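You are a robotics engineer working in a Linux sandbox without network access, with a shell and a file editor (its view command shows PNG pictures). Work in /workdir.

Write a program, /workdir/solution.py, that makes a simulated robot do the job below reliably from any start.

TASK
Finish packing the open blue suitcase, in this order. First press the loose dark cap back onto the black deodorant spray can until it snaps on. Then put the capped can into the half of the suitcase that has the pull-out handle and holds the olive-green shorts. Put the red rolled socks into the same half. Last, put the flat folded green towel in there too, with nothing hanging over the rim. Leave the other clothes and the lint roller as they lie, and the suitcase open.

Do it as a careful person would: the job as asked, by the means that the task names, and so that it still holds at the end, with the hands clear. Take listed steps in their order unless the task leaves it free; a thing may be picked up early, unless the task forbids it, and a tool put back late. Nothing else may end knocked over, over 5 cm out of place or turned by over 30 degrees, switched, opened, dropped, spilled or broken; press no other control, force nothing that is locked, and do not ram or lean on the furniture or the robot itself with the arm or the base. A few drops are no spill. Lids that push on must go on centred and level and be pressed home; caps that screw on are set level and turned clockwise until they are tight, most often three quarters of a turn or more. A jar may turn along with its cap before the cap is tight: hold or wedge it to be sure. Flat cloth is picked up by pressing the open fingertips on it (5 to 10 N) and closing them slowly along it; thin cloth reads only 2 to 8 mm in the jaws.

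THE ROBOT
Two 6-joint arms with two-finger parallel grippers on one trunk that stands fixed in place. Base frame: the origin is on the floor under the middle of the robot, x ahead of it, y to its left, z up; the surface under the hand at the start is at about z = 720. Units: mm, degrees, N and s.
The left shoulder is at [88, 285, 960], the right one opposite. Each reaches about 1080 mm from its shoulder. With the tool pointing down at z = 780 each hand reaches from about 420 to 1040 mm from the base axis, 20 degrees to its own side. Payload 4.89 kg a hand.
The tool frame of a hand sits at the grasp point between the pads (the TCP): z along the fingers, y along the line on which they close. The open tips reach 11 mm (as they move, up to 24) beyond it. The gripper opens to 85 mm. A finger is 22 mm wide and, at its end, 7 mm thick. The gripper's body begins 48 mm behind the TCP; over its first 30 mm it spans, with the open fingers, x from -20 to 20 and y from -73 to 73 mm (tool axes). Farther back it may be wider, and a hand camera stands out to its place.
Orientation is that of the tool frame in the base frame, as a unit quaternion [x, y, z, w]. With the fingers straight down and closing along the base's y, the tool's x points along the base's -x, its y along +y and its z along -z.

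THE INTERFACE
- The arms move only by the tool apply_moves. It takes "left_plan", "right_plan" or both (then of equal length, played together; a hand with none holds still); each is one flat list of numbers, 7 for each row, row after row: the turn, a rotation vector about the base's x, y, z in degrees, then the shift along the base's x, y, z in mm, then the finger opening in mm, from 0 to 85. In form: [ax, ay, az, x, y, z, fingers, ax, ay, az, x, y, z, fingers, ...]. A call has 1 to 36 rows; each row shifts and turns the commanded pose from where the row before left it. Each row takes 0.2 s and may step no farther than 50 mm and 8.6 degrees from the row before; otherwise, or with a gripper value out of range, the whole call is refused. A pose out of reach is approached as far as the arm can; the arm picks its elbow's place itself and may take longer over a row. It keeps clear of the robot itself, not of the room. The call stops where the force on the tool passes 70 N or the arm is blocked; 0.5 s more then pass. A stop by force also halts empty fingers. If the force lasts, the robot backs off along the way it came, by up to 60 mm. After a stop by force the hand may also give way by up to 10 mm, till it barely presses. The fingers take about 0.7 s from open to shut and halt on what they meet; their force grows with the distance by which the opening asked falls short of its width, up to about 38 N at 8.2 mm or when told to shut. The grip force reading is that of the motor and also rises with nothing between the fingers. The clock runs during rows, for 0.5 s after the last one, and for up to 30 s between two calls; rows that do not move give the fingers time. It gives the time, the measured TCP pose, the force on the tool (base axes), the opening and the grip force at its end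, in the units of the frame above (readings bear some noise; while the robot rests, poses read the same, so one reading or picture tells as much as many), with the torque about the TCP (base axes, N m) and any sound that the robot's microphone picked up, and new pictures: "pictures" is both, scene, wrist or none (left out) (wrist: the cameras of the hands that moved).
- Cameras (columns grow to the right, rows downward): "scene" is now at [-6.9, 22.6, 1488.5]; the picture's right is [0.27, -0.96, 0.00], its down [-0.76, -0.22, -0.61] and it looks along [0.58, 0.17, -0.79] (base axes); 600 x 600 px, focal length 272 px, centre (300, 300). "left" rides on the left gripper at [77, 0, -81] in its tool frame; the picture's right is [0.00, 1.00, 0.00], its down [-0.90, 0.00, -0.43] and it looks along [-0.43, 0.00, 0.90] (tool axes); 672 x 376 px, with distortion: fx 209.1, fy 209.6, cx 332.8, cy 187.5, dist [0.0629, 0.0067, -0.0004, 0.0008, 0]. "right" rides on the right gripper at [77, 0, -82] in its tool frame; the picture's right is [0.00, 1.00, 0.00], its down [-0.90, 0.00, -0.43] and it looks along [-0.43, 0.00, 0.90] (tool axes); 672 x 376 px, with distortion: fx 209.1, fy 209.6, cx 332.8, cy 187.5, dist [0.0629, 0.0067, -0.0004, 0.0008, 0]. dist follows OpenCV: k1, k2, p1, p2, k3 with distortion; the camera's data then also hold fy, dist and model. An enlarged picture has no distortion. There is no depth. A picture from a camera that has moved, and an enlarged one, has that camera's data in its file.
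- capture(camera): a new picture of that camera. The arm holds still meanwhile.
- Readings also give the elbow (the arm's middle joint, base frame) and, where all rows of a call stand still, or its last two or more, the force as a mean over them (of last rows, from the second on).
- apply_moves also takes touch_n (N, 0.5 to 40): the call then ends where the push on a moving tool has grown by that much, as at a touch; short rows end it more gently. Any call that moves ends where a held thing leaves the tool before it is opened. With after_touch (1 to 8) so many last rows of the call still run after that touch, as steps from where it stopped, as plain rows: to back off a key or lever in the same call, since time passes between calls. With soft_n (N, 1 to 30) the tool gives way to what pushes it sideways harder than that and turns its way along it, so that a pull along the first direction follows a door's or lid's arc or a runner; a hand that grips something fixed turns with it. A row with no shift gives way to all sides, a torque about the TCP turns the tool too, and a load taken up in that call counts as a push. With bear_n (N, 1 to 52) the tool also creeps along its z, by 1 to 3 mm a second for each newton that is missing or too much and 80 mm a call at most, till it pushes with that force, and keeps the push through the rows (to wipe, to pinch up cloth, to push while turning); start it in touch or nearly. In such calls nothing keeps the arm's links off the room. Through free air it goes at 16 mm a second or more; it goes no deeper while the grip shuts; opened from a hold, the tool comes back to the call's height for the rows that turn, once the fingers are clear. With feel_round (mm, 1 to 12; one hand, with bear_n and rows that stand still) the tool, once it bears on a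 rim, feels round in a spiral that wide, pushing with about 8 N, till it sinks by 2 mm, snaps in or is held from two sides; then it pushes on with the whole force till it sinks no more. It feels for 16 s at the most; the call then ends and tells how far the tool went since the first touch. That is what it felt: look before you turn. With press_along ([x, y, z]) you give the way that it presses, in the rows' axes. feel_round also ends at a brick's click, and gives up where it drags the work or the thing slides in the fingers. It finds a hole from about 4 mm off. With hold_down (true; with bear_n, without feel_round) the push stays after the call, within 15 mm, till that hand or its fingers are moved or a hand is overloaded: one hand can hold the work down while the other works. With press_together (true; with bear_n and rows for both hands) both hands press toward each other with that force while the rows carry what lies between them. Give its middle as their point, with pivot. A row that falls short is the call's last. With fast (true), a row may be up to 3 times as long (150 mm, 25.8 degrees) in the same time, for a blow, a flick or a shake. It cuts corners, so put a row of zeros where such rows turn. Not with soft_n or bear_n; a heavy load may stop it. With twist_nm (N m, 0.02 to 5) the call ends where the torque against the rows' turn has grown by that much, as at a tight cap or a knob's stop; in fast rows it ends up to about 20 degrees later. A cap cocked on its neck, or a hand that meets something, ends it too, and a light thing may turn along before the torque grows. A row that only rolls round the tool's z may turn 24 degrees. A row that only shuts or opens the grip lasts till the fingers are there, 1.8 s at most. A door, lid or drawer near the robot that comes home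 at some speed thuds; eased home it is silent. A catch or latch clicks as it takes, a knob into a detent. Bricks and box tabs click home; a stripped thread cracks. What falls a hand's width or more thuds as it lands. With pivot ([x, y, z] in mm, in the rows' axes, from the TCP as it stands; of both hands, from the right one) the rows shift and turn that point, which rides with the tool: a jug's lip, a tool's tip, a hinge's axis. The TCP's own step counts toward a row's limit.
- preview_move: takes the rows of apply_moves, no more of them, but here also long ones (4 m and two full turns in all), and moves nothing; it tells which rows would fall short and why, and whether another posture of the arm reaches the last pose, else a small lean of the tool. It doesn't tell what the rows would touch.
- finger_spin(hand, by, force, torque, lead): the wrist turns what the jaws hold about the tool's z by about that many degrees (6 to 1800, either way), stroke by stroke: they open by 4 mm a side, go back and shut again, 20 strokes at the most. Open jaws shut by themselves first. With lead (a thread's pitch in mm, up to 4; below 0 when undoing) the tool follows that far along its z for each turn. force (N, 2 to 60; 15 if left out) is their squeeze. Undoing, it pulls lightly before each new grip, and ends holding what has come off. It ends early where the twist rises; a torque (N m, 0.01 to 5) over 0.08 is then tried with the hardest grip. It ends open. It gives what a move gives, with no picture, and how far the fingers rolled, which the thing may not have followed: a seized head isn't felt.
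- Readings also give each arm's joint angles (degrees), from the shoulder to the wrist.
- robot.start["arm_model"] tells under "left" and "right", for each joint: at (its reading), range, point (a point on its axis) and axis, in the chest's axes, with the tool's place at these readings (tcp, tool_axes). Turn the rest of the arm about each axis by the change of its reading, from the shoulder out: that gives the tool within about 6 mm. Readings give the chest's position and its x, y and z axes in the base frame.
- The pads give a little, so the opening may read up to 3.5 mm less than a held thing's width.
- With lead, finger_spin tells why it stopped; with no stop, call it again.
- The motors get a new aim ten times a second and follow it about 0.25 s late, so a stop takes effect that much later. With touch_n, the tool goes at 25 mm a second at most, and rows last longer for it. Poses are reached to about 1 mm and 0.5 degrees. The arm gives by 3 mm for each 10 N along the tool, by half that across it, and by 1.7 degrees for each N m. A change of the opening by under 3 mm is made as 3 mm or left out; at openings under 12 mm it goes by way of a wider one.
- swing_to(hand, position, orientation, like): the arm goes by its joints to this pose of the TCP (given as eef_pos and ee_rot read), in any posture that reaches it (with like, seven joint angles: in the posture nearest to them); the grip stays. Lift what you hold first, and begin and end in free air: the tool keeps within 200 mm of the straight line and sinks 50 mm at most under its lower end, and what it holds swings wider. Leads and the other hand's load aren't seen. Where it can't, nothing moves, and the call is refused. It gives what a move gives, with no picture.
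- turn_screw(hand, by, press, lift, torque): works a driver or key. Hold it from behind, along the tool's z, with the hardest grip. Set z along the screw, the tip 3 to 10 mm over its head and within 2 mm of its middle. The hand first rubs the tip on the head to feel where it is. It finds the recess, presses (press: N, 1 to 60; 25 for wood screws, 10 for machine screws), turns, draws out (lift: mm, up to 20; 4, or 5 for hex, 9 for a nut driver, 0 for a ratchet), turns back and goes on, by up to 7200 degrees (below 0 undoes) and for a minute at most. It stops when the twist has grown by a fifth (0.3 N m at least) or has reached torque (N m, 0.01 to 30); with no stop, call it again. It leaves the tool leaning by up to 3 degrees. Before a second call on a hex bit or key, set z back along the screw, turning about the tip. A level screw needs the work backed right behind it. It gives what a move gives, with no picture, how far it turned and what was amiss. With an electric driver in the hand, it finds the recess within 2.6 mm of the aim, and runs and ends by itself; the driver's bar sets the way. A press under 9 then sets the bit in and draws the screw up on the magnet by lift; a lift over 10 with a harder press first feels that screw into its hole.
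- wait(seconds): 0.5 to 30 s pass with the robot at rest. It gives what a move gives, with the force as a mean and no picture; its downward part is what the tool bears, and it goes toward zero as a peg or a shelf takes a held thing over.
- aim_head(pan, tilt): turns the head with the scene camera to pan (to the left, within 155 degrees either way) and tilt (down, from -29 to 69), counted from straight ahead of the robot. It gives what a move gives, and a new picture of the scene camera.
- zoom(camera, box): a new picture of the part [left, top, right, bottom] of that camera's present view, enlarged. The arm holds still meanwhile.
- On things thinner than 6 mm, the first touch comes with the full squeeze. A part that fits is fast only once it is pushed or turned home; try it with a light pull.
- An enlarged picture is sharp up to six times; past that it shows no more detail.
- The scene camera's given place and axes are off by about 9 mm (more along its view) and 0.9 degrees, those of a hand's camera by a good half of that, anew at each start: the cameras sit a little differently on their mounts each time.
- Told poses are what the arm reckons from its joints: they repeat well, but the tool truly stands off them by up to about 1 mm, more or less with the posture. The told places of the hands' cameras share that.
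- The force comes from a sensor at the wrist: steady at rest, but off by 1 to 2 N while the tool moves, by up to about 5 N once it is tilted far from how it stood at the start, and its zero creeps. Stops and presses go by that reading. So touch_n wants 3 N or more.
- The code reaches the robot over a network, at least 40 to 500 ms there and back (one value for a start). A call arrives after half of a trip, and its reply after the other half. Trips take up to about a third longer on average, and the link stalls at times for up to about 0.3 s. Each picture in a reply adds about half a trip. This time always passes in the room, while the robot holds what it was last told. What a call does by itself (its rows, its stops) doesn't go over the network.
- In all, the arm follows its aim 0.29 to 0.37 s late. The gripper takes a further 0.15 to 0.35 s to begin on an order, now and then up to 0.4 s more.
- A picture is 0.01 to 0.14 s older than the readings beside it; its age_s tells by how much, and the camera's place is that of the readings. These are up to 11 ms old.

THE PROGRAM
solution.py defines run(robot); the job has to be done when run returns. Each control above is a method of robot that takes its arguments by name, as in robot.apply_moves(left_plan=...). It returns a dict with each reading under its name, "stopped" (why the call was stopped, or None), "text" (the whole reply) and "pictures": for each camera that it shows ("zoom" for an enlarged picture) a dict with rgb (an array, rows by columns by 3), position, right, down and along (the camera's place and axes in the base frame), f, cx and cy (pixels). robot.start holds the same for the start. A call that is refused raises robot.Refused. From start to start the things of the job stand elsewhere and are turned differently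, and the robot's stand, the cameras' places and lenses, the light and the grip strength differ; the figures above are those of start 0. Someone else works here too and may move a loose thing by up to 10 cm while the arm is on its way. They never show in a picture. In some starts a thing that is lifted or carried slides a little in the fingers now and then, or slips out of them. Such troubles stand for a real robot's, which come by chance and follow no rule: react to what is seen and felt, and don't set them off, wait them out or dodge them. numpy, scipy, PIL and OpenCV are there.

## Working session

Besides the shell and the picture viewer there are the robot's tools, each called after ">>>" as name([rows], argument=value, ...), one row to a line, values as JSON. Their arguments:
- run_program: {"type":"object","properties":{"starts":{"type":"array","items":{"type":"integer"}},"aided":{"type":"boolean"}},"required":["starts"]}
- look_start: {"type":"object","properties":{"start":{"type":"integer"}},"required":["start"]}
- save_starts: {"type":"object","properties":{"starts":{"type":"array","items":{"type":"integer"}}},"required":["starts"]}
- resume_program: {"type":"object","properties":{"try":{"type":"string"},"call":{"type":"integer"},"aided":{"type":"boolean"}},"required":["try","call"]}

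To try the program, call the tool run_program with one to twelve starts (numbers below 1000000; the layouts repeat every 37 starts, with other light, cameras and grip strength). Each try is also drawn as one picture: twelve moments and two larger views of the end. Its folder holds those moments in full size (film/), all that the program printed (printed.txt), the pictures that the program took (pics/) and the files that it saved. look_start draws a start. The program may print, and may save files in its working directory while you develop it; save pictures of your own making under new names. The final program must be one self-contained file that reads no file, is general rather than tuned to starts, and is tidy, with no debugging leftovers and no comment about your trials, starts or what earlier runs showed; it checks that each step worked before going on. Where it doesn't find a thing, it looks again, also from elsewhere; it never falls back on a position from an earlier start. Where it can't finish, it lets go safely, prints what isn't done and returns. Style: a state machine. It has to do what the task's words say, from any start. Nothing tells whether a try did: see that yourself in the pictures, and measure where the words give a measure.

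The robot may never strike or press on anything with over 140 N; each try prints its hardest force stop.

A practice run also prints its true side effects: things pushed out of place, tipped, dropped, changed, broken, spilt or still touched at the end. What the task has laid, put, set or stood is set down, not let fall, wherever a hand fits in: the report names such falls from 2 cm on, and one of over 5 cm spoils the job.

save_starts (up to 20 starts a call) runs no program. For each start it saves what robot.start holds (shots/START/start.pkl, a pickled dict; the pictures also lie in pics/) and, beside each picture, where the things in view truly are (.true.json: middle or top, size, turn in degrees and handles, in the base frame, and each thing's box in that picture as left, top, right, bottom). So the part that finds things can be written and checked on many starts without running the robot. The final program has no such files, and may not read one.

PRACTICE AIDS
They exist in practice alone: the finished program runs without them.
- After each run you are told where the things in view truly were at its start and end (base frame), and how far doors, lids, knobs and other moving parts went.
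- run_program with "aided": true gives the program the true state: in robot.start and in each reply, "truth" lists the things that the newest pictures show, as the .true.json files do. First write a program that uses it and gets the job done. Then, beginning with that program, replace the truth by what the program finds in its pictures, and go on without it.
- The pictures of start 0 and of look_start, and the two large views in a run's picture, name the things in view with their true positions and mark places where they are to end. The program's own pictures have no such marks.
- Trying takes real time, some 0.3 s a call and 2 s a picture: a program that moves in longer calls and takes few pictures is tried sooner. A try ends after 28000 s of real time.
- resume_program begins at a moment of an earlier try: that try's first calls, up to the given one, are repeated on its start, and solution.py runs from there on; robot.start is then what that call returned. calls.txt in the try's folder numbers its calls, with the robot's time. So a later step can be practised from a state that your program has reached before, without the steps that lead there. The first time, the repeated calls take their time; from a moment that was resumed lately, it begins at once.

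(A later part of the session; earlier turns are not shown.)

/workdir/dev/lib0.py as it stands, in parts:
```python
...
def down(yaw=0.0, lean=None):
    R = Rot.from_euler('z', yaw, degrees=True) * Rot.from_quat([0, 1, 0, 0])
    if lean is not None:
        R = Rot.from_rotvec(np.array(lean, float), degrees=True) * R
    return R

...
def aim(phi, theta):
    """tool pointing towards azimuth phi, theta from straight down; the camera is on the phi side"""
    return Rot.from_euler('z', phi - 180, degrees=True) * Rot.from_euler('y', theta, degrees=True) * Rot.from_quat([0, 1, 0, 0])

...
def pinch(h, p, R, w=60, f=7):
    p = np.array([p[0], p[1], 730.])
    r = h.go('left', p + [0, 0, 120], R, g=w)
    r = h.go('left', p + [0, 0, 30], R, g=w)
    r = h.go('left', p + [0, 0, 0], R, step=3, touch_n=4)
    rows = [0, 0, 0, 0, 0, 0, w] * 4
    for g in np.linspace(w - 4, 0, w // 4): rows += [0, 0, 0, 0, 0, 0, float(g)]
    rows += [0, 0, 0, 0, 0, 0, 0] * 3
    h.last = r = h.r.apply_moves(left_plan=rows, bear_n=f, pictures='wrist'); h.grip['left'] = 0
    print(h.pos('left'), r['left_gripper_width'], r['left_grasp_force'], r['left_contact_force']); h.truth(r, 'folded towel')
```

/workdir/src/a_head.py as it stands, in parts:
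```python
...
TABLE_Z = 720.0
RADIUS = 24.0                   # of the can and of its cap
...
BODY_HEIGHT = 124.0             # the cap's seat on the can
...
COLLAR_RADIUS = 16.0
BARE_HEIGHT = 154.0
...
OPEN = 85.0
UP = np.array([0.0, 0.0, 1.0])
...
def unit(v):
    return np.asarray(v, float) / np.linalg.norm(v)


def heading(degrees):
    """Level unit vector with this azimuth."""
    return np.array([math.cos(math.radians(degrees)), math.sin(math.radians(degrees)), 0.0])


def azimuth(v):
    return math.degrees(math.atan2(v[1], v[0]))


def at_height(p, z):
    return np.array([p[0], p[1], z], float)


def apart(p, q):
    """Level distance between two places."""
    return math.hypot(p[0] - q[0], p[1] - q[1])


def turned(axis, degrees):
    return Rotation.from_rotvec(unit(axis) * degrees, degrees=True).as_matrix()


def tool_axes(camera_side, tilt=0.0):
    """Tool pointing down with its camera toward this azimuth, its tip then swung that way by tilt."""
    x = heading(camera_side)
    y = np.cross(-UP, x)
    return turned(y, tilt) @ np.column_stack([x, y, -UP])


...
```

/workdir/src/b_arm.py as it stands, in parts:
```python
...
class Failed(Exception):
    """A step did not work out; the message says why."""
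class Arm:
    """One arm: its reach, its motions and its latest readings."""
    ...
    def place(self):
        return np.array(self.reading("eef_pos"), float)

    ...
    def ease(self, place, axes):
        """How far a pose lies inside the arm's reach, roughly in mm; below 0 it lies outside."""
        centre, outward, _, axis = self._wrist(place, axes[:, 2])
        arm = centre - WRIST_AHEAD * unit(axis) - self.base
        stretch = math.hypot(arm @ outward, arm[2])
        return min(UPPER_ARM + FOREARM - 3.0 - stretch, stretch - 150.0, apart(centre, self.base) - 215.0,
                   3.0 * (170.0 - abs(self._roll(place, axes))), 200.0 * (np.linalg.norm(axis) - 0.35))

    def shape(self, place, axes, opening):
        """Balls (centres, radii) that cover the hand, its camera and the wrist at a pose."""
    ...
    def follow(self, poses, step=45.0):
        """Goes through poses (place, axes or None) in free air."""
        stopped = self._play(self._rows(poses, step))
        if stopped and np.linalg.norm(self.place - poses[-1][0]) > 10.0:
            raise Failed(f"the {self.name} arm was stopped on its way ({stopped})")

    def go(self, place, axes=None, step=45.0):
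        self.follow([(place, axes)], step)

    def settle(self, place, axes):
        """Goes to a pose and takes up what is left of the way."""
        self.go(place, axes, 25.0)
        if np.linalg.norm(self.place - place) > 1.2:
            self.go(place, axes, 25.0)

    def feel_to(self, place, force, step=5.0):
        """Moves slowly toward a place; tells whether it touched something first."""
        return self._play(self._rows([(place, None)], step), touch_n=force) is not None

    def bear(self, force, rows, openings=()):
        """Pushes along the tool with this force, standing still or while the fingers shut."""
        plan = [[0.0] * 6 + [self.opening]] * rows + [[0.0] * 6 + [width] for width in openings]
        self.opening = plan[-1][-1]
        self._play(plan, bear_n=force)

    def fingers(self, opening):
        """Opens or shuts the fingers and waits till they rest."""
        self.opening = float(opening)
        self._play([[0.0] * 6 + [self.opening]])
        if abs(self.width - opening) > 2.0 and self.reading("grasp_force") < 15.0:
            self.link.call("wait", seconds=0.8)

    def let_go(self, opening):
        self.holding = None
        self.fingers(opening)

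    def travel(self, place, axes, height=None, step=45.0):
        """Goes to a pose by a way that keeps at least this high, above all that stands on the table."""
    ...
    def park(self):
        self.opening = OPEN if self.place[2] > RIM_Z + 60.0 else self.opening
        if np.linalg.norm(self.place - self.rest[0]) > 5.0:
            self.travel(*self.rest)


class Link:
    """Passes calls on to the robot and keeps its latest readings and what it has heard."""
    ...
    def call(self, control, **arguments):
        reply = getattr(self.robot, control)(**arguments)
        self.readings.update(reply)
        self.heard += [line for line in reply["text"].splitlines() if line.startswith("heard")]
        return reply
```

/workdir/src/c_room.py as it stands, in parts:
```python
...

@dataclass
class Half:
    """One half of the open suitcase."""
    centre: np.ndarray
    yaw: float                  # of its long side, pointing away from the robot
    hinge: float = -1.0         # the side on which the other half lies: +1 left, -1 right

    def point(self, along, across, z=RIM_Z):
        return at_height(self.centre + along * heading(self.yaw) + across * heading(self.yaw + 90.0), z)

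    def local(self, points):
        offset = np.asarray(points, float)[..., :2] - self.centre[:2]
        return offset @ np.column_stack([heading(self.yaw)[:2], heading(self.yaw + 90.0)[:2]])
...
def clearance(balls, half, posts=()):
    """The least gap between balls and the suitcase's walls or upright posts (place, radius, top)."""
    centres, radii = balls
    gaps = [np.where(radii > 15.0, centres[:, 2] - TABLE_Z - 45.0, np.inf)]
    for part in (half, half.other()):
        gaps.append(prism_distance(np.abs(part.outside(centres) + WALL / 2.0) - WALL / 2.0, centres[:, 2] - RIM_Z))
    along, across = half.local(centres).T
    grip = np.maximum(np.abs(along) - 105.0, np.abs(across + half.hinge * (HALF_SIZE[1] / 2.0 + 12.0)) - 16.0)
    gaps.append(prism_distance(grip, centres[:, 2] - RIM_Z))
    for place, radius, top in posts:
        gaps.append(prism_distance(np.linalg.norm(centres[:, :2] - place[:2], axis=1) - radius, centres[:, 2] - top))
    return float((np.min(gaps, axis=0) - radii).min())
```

View /workdir/tmp/m.png

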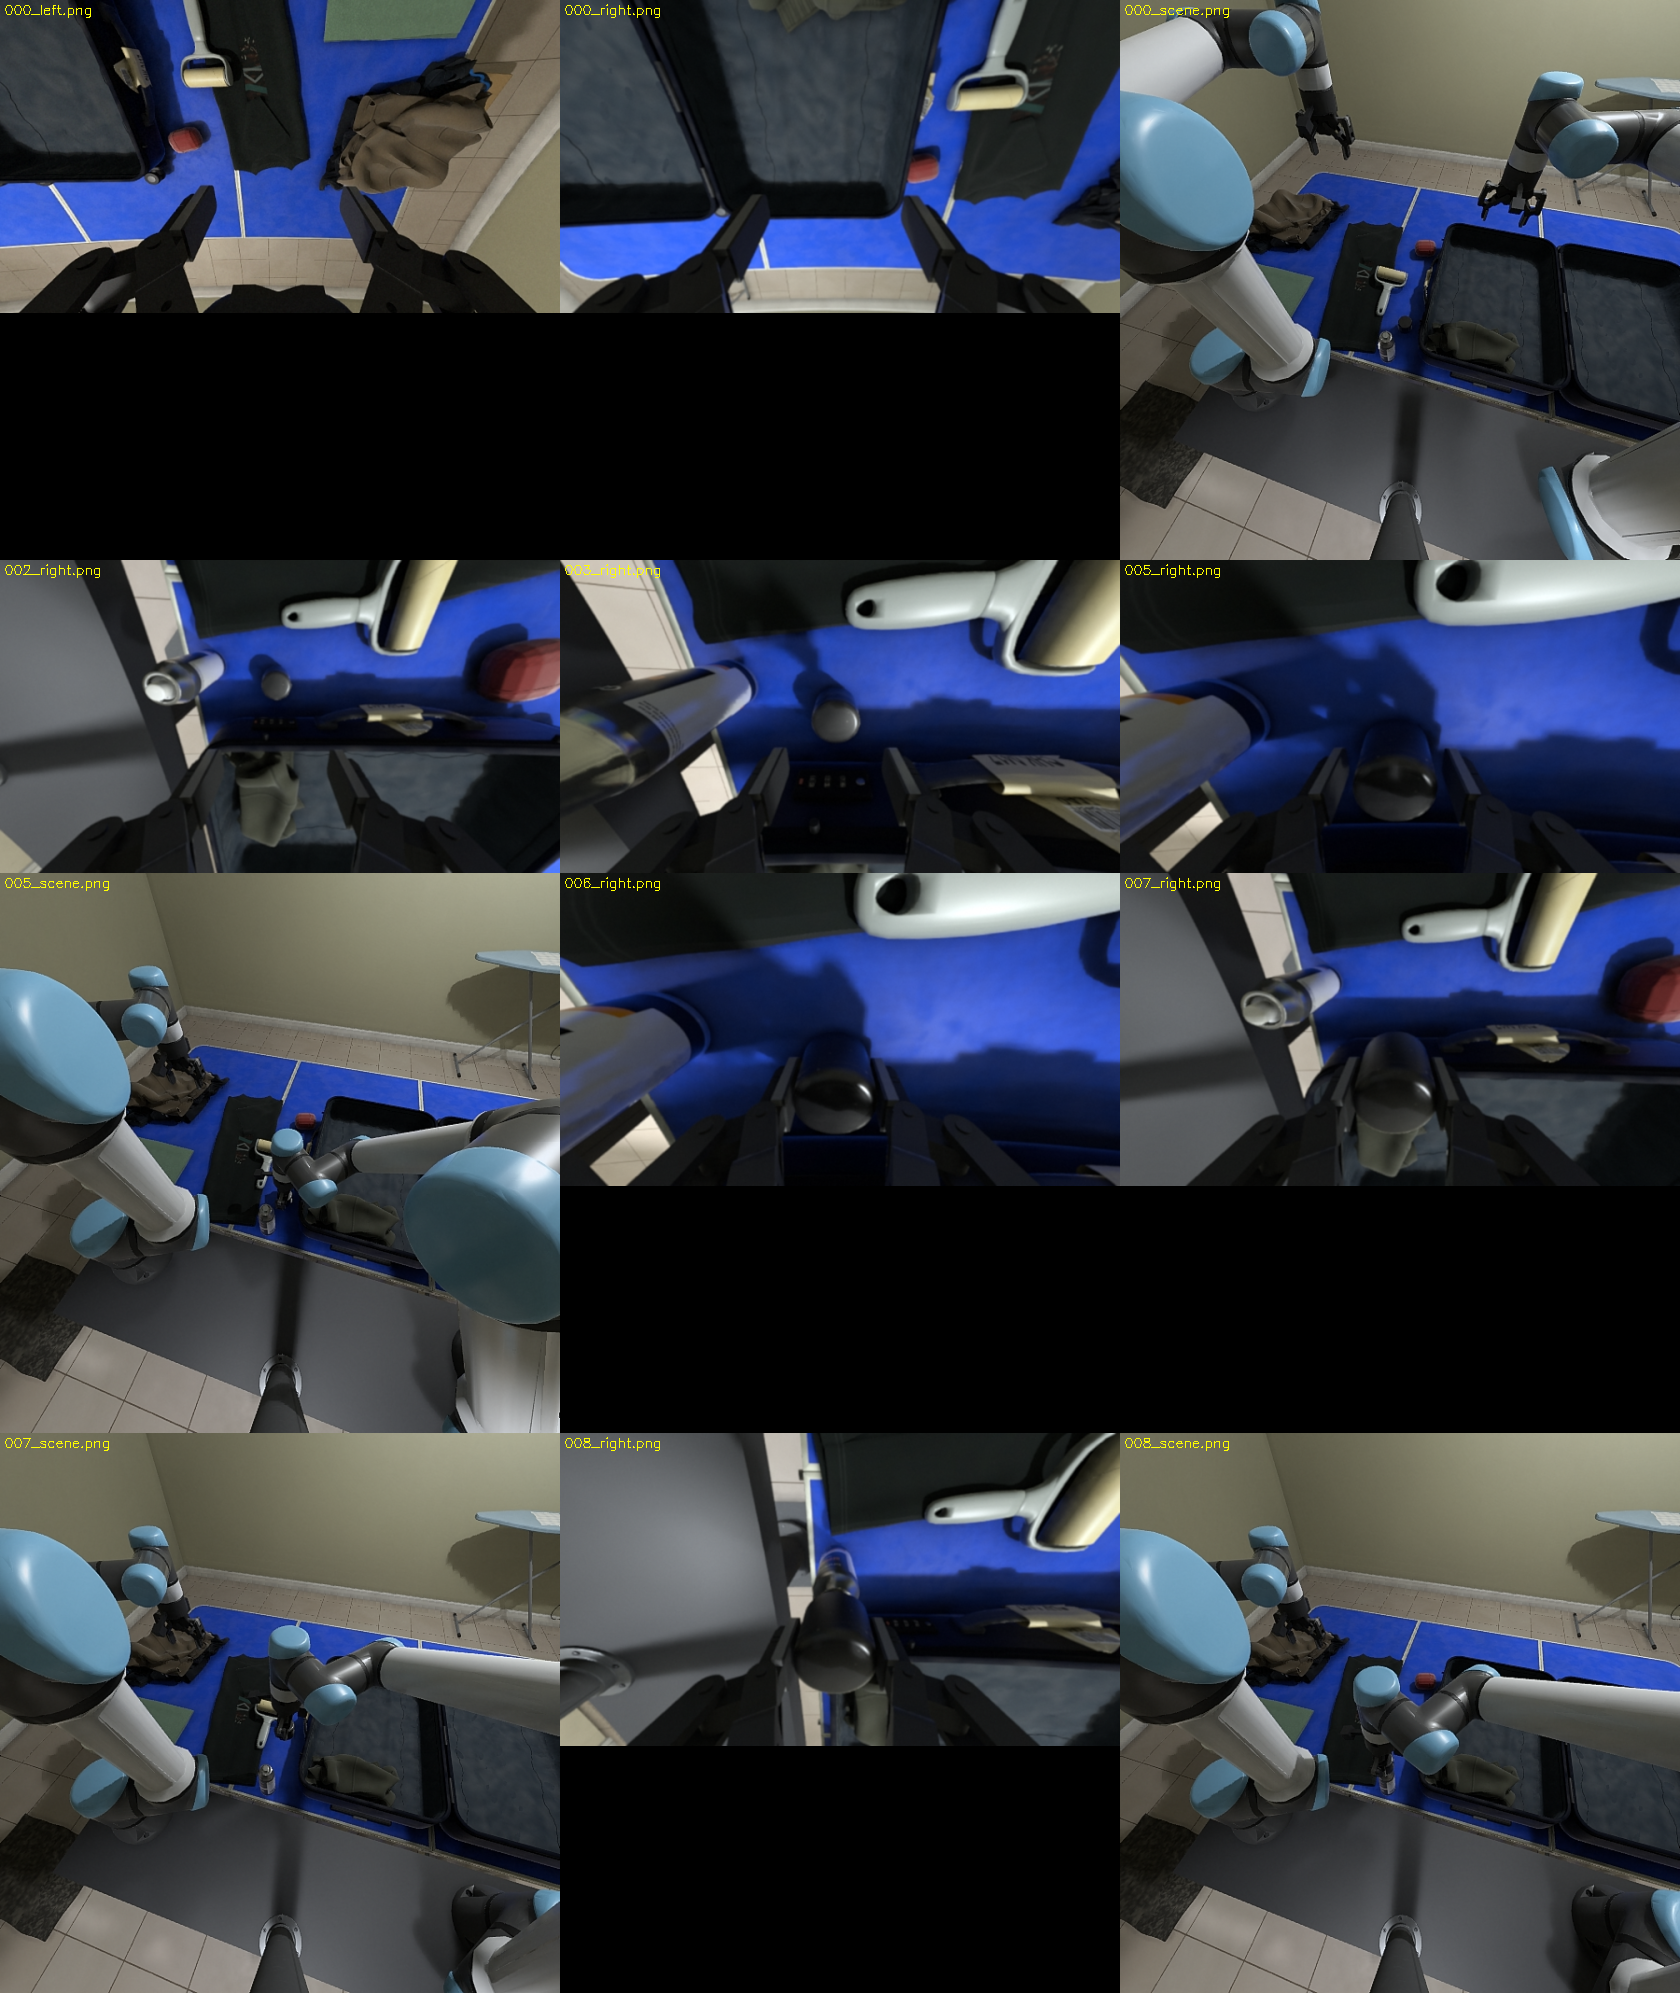

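```bash
cd /workdir; python3 - <<'E'
s=open('src/c_room.py').read()
s=s.replace('''    gaps = [np.where(radii > 15.0, centres[:, 2] - TABLE_Z - 45.0, np.inf)]
''','''    gaps = [np.where(radii > 15.0, centres[:, 2] - TABLE_Z - 30.0, np.inf)]
''')
s+='''

@dataclass
class Thing:
    """Where a loose thing lies."""
    centre: np.ndarray
    axis: np.ndarray            # toward the head of the can or the cap; the long way of a cloth

    @property
    def upright(self):
        return self.axis[2] > 0.9
'''
open('src/c_room.py','w').write(s)
E
cat > dev/eyes_truth.py <<'E'


NAMES = {"can": "deodorant can", "cap": "lid", "socks": "clean rolled socks", "towel": "folded towel"}
def proj(pic, P):
    d = np.asarray(P, float) - pic['position']; z = d @ pic['along']
    return pic['cx'] + pic['f'] * (d @ pic['right']) / z, pic['cy'] + pic['f'] * (d @ pic['down']) / z, z
class Eyes:
    def __init__(s, link): s.link = link; s.known = {}; s.learn(link.readings)
    def learn(s, r):
        s.now = {t['name']: t for t in r.get('truth', [])}; s.known.update(s.now)
    def thing(s, name):
        t = s.known[NAMES[name]]; c = np.array(t['centre'], float)
        if 'corners' in t:
            q = np.array(t['corners'], float); e = [q[1] - q[0] + q[2] - q[3], q[2] - q[1] + q[3] - q[0]]
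            a = max(e, key=np.linalg.norm)
            return Thing(at_height(q.mean(0), c[2]), heading(azimuth(a)))
        if t['tilt'] > 20: raise Failed(f'{name} is not upright: {t}')
        return Thing(c, UP)
    def shot(s, cam, at=None, span=None):
        r = s.link.call('capture', camera=cam); s.learn(r)
        if at is not None:
            pic = r['pictures'][cam]; u, v, z = proj(pic, at); h = pic['f'] * span / z; H, W = pic['rgb'].shape[:2]
            box = [int(max(0, u - h)), int(max(0, v - h)), int(min(W, u + h)), int(min(H, v + h))]
            if box[2] > box[0] + 10 and box[3] > box[1] + 10: s.link.call('zoom', camera=cam, box=box)
    def find_half(s):
        c = s.known['suitcase']['centre']
        s.shot('scene', np.array(c) + [0, 100, 0], 480)
        return Half(np.array([c[0] - 1.5, c[1] - 13.0, 0.0]), 0.0)
    def find(s, name):
        s.shot('scene'); t = s.thing(name); return t
    def refind(s, name, thing, arm, span=110):
        s.shot(arm.name, thing.centre, span)
        return s.thing(name)
E
cat > dev/logwrap.py <<'E'


import json as _json, traceback as _tb
class _Logged:
    def __init__(s, robot):
        s.r = robot; s.start = robot.start; s.Refused = robot.Refused; s.n = 0; s.f = open('log.jsonl', 'w'); s.put('start', {}, robot.start)
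    def put(s, name, kw, r):
        d = {k: v for k, v in r.items() if k not in ('pictures', 'text', 'arm_model')}
        d.update(n=s.n, call=name, kw={k: (v if not k.endswith('plan') else len(v) // 7) for k, v in kw.items()}, pics=list(r.get('pictures') or {}),
                 heard=[l for l in r['text'].splitlines() if l.startswith('heard')], state=STATE[0])
        s.f.write(_json.dumps(d, default=lambda o: np.asarray(o).tolist()) + '\n'); s.f.flush()
    def __getattr__(s, name):
        def f(**kw):
            r = getattr(s.r, name)(**kw); s.n += 1; s.put(name, kw, r); return r
        return f
STATE = ['']
_run = run
def run(robot):
    for name in dir(Job):
        fn = getattr(Job, name)
        if name.upper() in State.__members__:
            def wrap(fn=fn, name=name):
                def g(self):
                    STATE[0] = name
                    try: return fn(self)
                    except Exception as e:
                        print('  !', name, self.link.readings['t'], type(e).__name__, str(e)[:200]); raise
                return g
            setattr(Job, name, wrap())
    _run(_Logged(robot))
E
cat > dev/job0.py <<'E'


import enum
class State(enum.Enum):
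    SURVEY = enum.auto(); TAKE_CAP = enum.auto(); MOVE_CAN = enum.auto(); SEAT_CAP = enum.auto()
    TAKE_CAN = enum.auto(); LAY_CAN = enum.auto(); TAKE_SOCKS = enum.auto(); LAY_SOCKS = enum.auto()
    TAKE_TOWEL = enum.auto(); LAY_TOWEL = enum.auto(); INSPECT = enum.auto(); DONE = enum.auto()

BACK = {State.SEAT_CAP: State.TAKE_CAP, State.MOVE_CAN: State.TAKE_CAP, State.LAY_CAN: State.TAKE_CAN, State.LAY_SOCKS: State.TAKE_SOCKS, State.LAY_TOWEL: State.TAKE_TOWEL}

class Job:
    def __init__(self, robot):
        self.link = Link(robot)
        self.left, self.right = Arm(self.link, "left"), Arm(self.link, "right")
        self.eyes = Eyes(self.link)
        self.arm = self.right

    def run(self):
        state, fails = State.SURVEY, 0
        while state is not State.DONE and fails < 5:
            try:
                state = getattr(self, state.name.lower())()
            except (Slipped, Failed) as e:
                fails += 1
                self.link.call('capture', camera=self.arm.name); self.link.call('wait', seconds=2); self.link.call('capture', camera=self.arm.name)
                if 'upright' in str(e): fails = 5
                self.arm.let_go(min(85, self.arm.width + 15))
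                self.arm.park()
                self.eyes.find_half()
                state = BACK.get(state, state)
        for arm in (self.left, self.right): arm.park()
        print('end', state, self.link.readings['t'])

    def use(self, arm):
        if arm is not self.arm: self.arm.park()
        self.arm = arm

    def can_posts(self):
        c = self.can.centre
        return [(c, RADIUS, TABLE_Z + BODY_HEIGHT + 8), (c, COLLAR_RADIUS, TABLE_Z + BARE_HEIGHT)]

    def look_over(self, arm, place, z, side):
        arm.travel(at_height(place - 77.0 * heading(side), z), tool_axes(side), height=min(z, TABLE_Z + 235))

    def survey(self):
        self.left.park(); self.right.park()
        self.half = self.eyes.find_half()
        self.can, self.cap = self.eyes.find('can'), self.eyes.find('cap')
        self.link.call('zoom', camera='scene', box=[int(v) for v in np.tile(proj(self.link.readings['pictures']['scene'], (self.can.centre + self.cap.centre) / 2)[:2], 2) + [-75, -75, 75, 75]])
        self.eyes.shot('left')
        self.right.travel(self.half.point(60, 0, 1150), tool_axes(180)); self.eyes.shot('right')
        for side in (270, 180, 90):
            self.look_over(self.right, self.can.centre, 975, side)
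            self.can = self.eyes.refind('can', self.can, self.right, 90)
        return State.TAKE_CAP

    def close_in(self, name, plan, span=110):
        for _ in range(5):
            arm, hover, axes = plan()
            self.use(arm)
            arm.travel(hover, axes)
            old = getattr(self, name)
            new = self.eyes.refind(name, old, arm, span)
            setattr(self, name, new)
            if apart(old.centre, new.centre) < 8: return
            print('moved', name, old.centre, new.centre, self.link.readings['t'])
        raise Failed('keeps moving')

    def top_grasp(self, place, opening, sides, posts, arms):
        return max(((min(clearance(arm.shape(place, tool_axes(s), opening), self.half, posts), arm.ease(place, tool_axes(s)), arm.ease(at_height(place, 960), tool_axes(s))), s, arm)
                    for arm in arms for s in sides), key=lambda t: t[0])

    def take_cap(self):
        self.cap = self.eyes.find('cap')
        def plan():
            gap, side, arm = self.top_grasp(at_height(self.cap.centre, 746), 62, range(0, 360, 5), self.can_posts(), [self.right])
            self.gap, self.side = gap, side
            arm.opening = 62.0
            return arm, at_height(self.cap.centre, 920), tool_axes(side)
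        self.close_in('cap', plan)
        self.can = self.eyes.thing('can'); plan()
        print('cap gap', round(self.gap, 1), self.side)
        if self.gap < 3 and apart(self.cap.centre, self.can.centre) < 100: return State.MOVE_CAN
        arm = self.arm
        arm.settle(at_height(self.cap.centre, 900), tool_axes(self.side))
        if arm.feel_to(at_height(self.cap.centre, 800), 4): raise Failed('touch')
        cap = self.eyes.refind('cap', self.cap, arm, 50)
        if apart(cap.centre, self.cap.centre) > 5: raise Failed('cap moved late')
        if arm.feel_to(at_height(self.cap.centre, 746), 4): raise Failed('touch')
        self.eyes.shot(arm.name)
        arm.fingers(42)
        if not 43 < arm.width < 52: raise Failed('no cap')
        arm.holding = ('cap', 43.5); self.rise = arm.place[2] - TABLE_Z
        self.eyes.shot(arm.name, arm.place, 45)
        arm.go(at_height(arm.place, 930), step=25)
        self.eyes.shot(arm.name, arm.place, 45)
        return State.SEAT_CAP

    def move_can(self):
        goal = self.cap.centre + 110 * unit(at_height(self.can.centre - self.cap.centre, 0))
        def plan():
            gap, side, arm = self.top_grasp(at_height(self.can.centre, 838), 75, range(0, 360, 15), [], [self.right])
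            arm.opening = 75.0
            return arm, at_height(self.can.centre, 940), tool_axes(side)
        self.close_in('can', plan)
        arm = self.arm
        arm.settle(at_height(self.can.centre, 910), arm.axes)
        if arm.feel_to(at_height(self.can.centre, 838), 4): raise Failed('touch')
        arm.fingers(40); arm.holding = ('can', 42); self.eyes.shot(arm.name)
        arm.follow([(at_height(arm.place, 846), None), (at_height(goal, 846), None)], 10)
        arm.feel_to(at_height(goal, 830), 4, 3)
        arm.let_go(75); arm.go(at_height(goal, 930))
        self.can = self.eyes.refind('can', Thing(at_height(goal, 797), UP), arm)
        return State.TAKE_CAP

    def seat_cap(self):
        arm = self.arm
        self.close_in('can', lambda: (arm, at_height(self.can.centre - 77 * heading(self.side), 950), tool_axes(self.side)), 80)
        seat = TABLE_Z + BODY_HEIGHT + self.rise
        arm.go(at_height(self.can.centre, 930)); arm.settle(at_height(self.can.centre, seat + 45), tool_axes(self.side))
        self.eyes.shot(arm.name, arm.place, 50)
        touched = arm.feel_to(at_height(self.can.centre, seat - 12), 3.5, 4)
        print('seat', touched, round(arm.place[2] - seat, 1))
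        self.eyes.shot(arm.name, arm.place, 50)
        self.link.heard.clear()
        for force in (15, 30, 30, 42, 52):
            arm.bear(force, 8)
            if any('snap' in h for h in self.link.heard): break
        print('press', force, self.link.heard, round(arm.place[2] - seat, 1))
        arm.let_go(70); arm.go(at_height(arm.place, 980))
        if not self.link.heard: raise Failed('no snap, upright')
        self.can = self.eyes.refind('can', self.can, arm)
        return State.TAKE_CAN

    def can_bed(self, arm):
        q = self.half.point(180, -10, 770)
        return max(((min(3 * clearance(arm.shape(q, tool_axes(a, -25), 70), self.half), arm.ease(q, tool_axes(a, -25)), arm.ease(q + 130 * UP, tool_axes(a, -25))), a) for a in (90, 270)))

    def take_can(self):
        self.can = self.eyes.find('can')
        def plan():
            p = at_height(self.can.centre, 805)
            score, side, arm = max(((min(2 * clearance(arm.shape(p, tool_axes(a, 65), 85), self.half), arm.ease(p, tool_axes(a, 65)), arm.ease(p + 150 * UP, tool_axes(a, 65)), arm.ease(p + 150 * UP - 60 * heading(a), tool_axes(a, 65)), self.can_bed(arm)[0] + 25), a, arm)
                                    for arm in (self.left, self.right) for a in range(0, 360, 10)), key=lambda t: t[0])
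            self.side = side; arm.opening = OPEN
            print('can grasp', arm.name, side, round(score))
            return arm, p + 150 * UP - 60 * heading(side), tool_axes(side, 65)
        self.close_in('can', plan)
        arm = self.arm; p = at_height(self.can.centre, 805)
        arm.go(p + 60 * UP - 60 * heading(self.side))
        can = self.eyes.refind('can', self.can, arm)
        if apart(can.centre, self.can.centre) > 8: raise Failed('can moved late')
        if arm.feel_to(p, 4): raise Failed('touch')
        arm.fingers(38)
        if not 43 < arm.width < 52: raise Failed('no can')
        arm.holding = ('can', 42)
        self.eyes.shot(arm.name)
        arm.go(at_height(arm.place, 960), step=25)
        self.eyes.shot(arm.name)
        return State.LAY_CAN

    def lay_can(self):
        arm = self.arm; axes = tool_axes(self.can_bed(arm)[1], -25); q = self.half.point(180, -10, 770)
        arm.follow([(at_height(q, 960), axes), (at_height(q, 850), None)], 30)
        self.eyes.shot(arm.name)
        t = arm.feel_to(at_height(q, 755), 4); print('can down', t, arm.place[2])
        arm.let_go(70); arm.go(at_height(arm.place, 920)); self.eyes.shot(arm.name)
        return State.TAKE_SOCKS

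    def take_socks(self):
        self.socks = self.eyes.find('socks')
        def plan():
            a = azimuth(self.socks.axis); p = self.socks.centre
            gap, side, arm = self.top_grasp(p, 80, (a, a + 180), [], [self.left, self.right])
            self.gap, self.side = gap, side; arm.opening = 80.0
            return arm, at_height(p, 900), tool_axes(side)
        self.close_in('socks', plan)
        plan(); arm = self.arm; print('socks', arm.name, round(self.gap), round(self.side))
        arm.go(at_height(self.socks.centre, 870), tool_axes(self.side))
        if arm.feel_to(self.socks.centre, 5): raise Failed('touch')
        self.eyes.shot(arm.name)
        arm.fingers(40)
        if arm.width < 44: raise Failed('no socks')
        arm.holding = ('socks', 42)
        arm.go(at_height(arm.place, 920), step=25); self.eyes.shot(arm.name)
        return State.LAY_SOCKS

    def lay_socks(self):
        arm = self.arm; q = self.half.point(185, 118, 775)
        gap, side, _ = self.top_grasp(q, 72, range(0, 360, 15), [], [arm]); print('socks bed', round(gap), side)
        arm.travel(at_height(q, 850), tool_axes(side), 920, 30)
        t = arm.feel_to(at_height(q, 755), 4); print('socks down', t, arm.place[2])
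        arm.let_go(72); arm.go(at_height(arm.place, 930)); self.eyes.shot(arm.name)
        return State.TAKE_TOWEL

    def take_towel(self):
        self.use(self.left); arm = self.left
        self.towel = self.eyes.find('towel'); arm.opening = 56.0
        self.close_in('towel', lambda: (arm, at_height(self.towel.centre + [70, 0, 0], 1050), tool_axes(180)), 200)
        def pose():
            out = self.towel.axis * np.sign(self.towel.axis[1])
            return out, at_height(self.towel.centre + 132 * out, 730), turned(np.cross(out, UP), -9) @ tool_axes(azimuth(out) + 90)
        self.close_in('towel', lambda: (arm, pose()[1] + 110 * UP, pose()[2]), 200)
        out, p, axes = pose()
        arm.go(p + 35 * UP, axes)
        arm.feel_to(p, 4, 3)
        arm.bear(9, 4, list(range(52, -1, -4)) + [0] * 4)
        self.link.call('wait', seconds=0.8)
        print('towel width', arm.width)
        self.eyes.shot(arm.name)
        if arm.width < 6.3: raise Failed('thin')
        arm.holding = ('towel', 1.5)
        arm.follow([(at_height(p - 25 * out, 850), None), (at_height(self.towel.centre, 1150), tool_axes(180))], 25)
        print('towel width', arm.width)
        self.eyes.shot(arm.name); self.eyes.shot('scene')
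        return State.LAY_TOWEL

    def lay_towel(self):
        arm = self.arm; h = self.half; x = 40
        far = turned(heading(200), 25) @ tool_axes(180)
        if far[1, 2] > 0: far = turned(heading(200), -25) @ tool_axes(180)
        arm.follow([(h.point(x, 400, 1180), None), (h.point(x, -115, 1160), far)], 35)
        self.eyes.shot('scene', h.point(0, 0), 400)
        arm.follow([(h.point(x, -125, 1062), None), (h.point(x, -80, 1000), None), (h.point(x, 20, 888), tool_axes(180)), (h.point(x, 122, 785), None)], 15)
        arm.let_go(45); arm.go(at_height(arm.place, 950))
        return State.INSPECT

    def inspect(self):
        self.left.travel(self.half.point(60, 60, 1100), tool_axes(180)); self.eyes.shot('left')
        self.left.park(); self.right.park()
        self.eyes.shot('scene', self.half.point(0, 0), 400)
        return State.DONE


def run(robot):
    Job(robot).run()
E
cat src/a_head.py src/b_arm.py src/c_room.py dev/eyes_truth.py dev/job0.py dev/logwrap.py > solution.py; python3 -c "
import solution as s, numpy as np
print(s.turned(np.cross([0,1,0],s.UP),-9)@s.tool_axes(180)); print(s.turned(s.heading(200),25)@s.tool_axes(180))
exec(open('dev/lib0.py').read()); print(down(0,[-9,0,0]).as_matrix()); print((aim(290, 25) * Rot.from_euler('z', 110, degrees=True)).as_matrix())"
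```

```text
[[-1.00000000e+00  1.22464680e-16  0.00000000e+00]
 [ 1.20956936e-16  9.87688341e-01 -1.56434465e-01]
 [-1.91576967e-17 -1.56434465e-01 -9.87688341e-01]]
[[-0.98904009  0.0301121   0.14454396]
 [-0.0301121   0.91726769 -0.39713126]
 [-0.14454396 -0.39713126 -0.90630779]]
[[-1.          0.          0.        ]
 [ 0.          0.98768834 -0.15643447]
 [-0.         -0.15643447 -0.98768834]]
[[-0.98904009  0.0301121   0.14454396]
 [-0.0301121   0.91726769 -0.39713126]
 [-0.14454396 -0.39713126 -0.90630779]]
```

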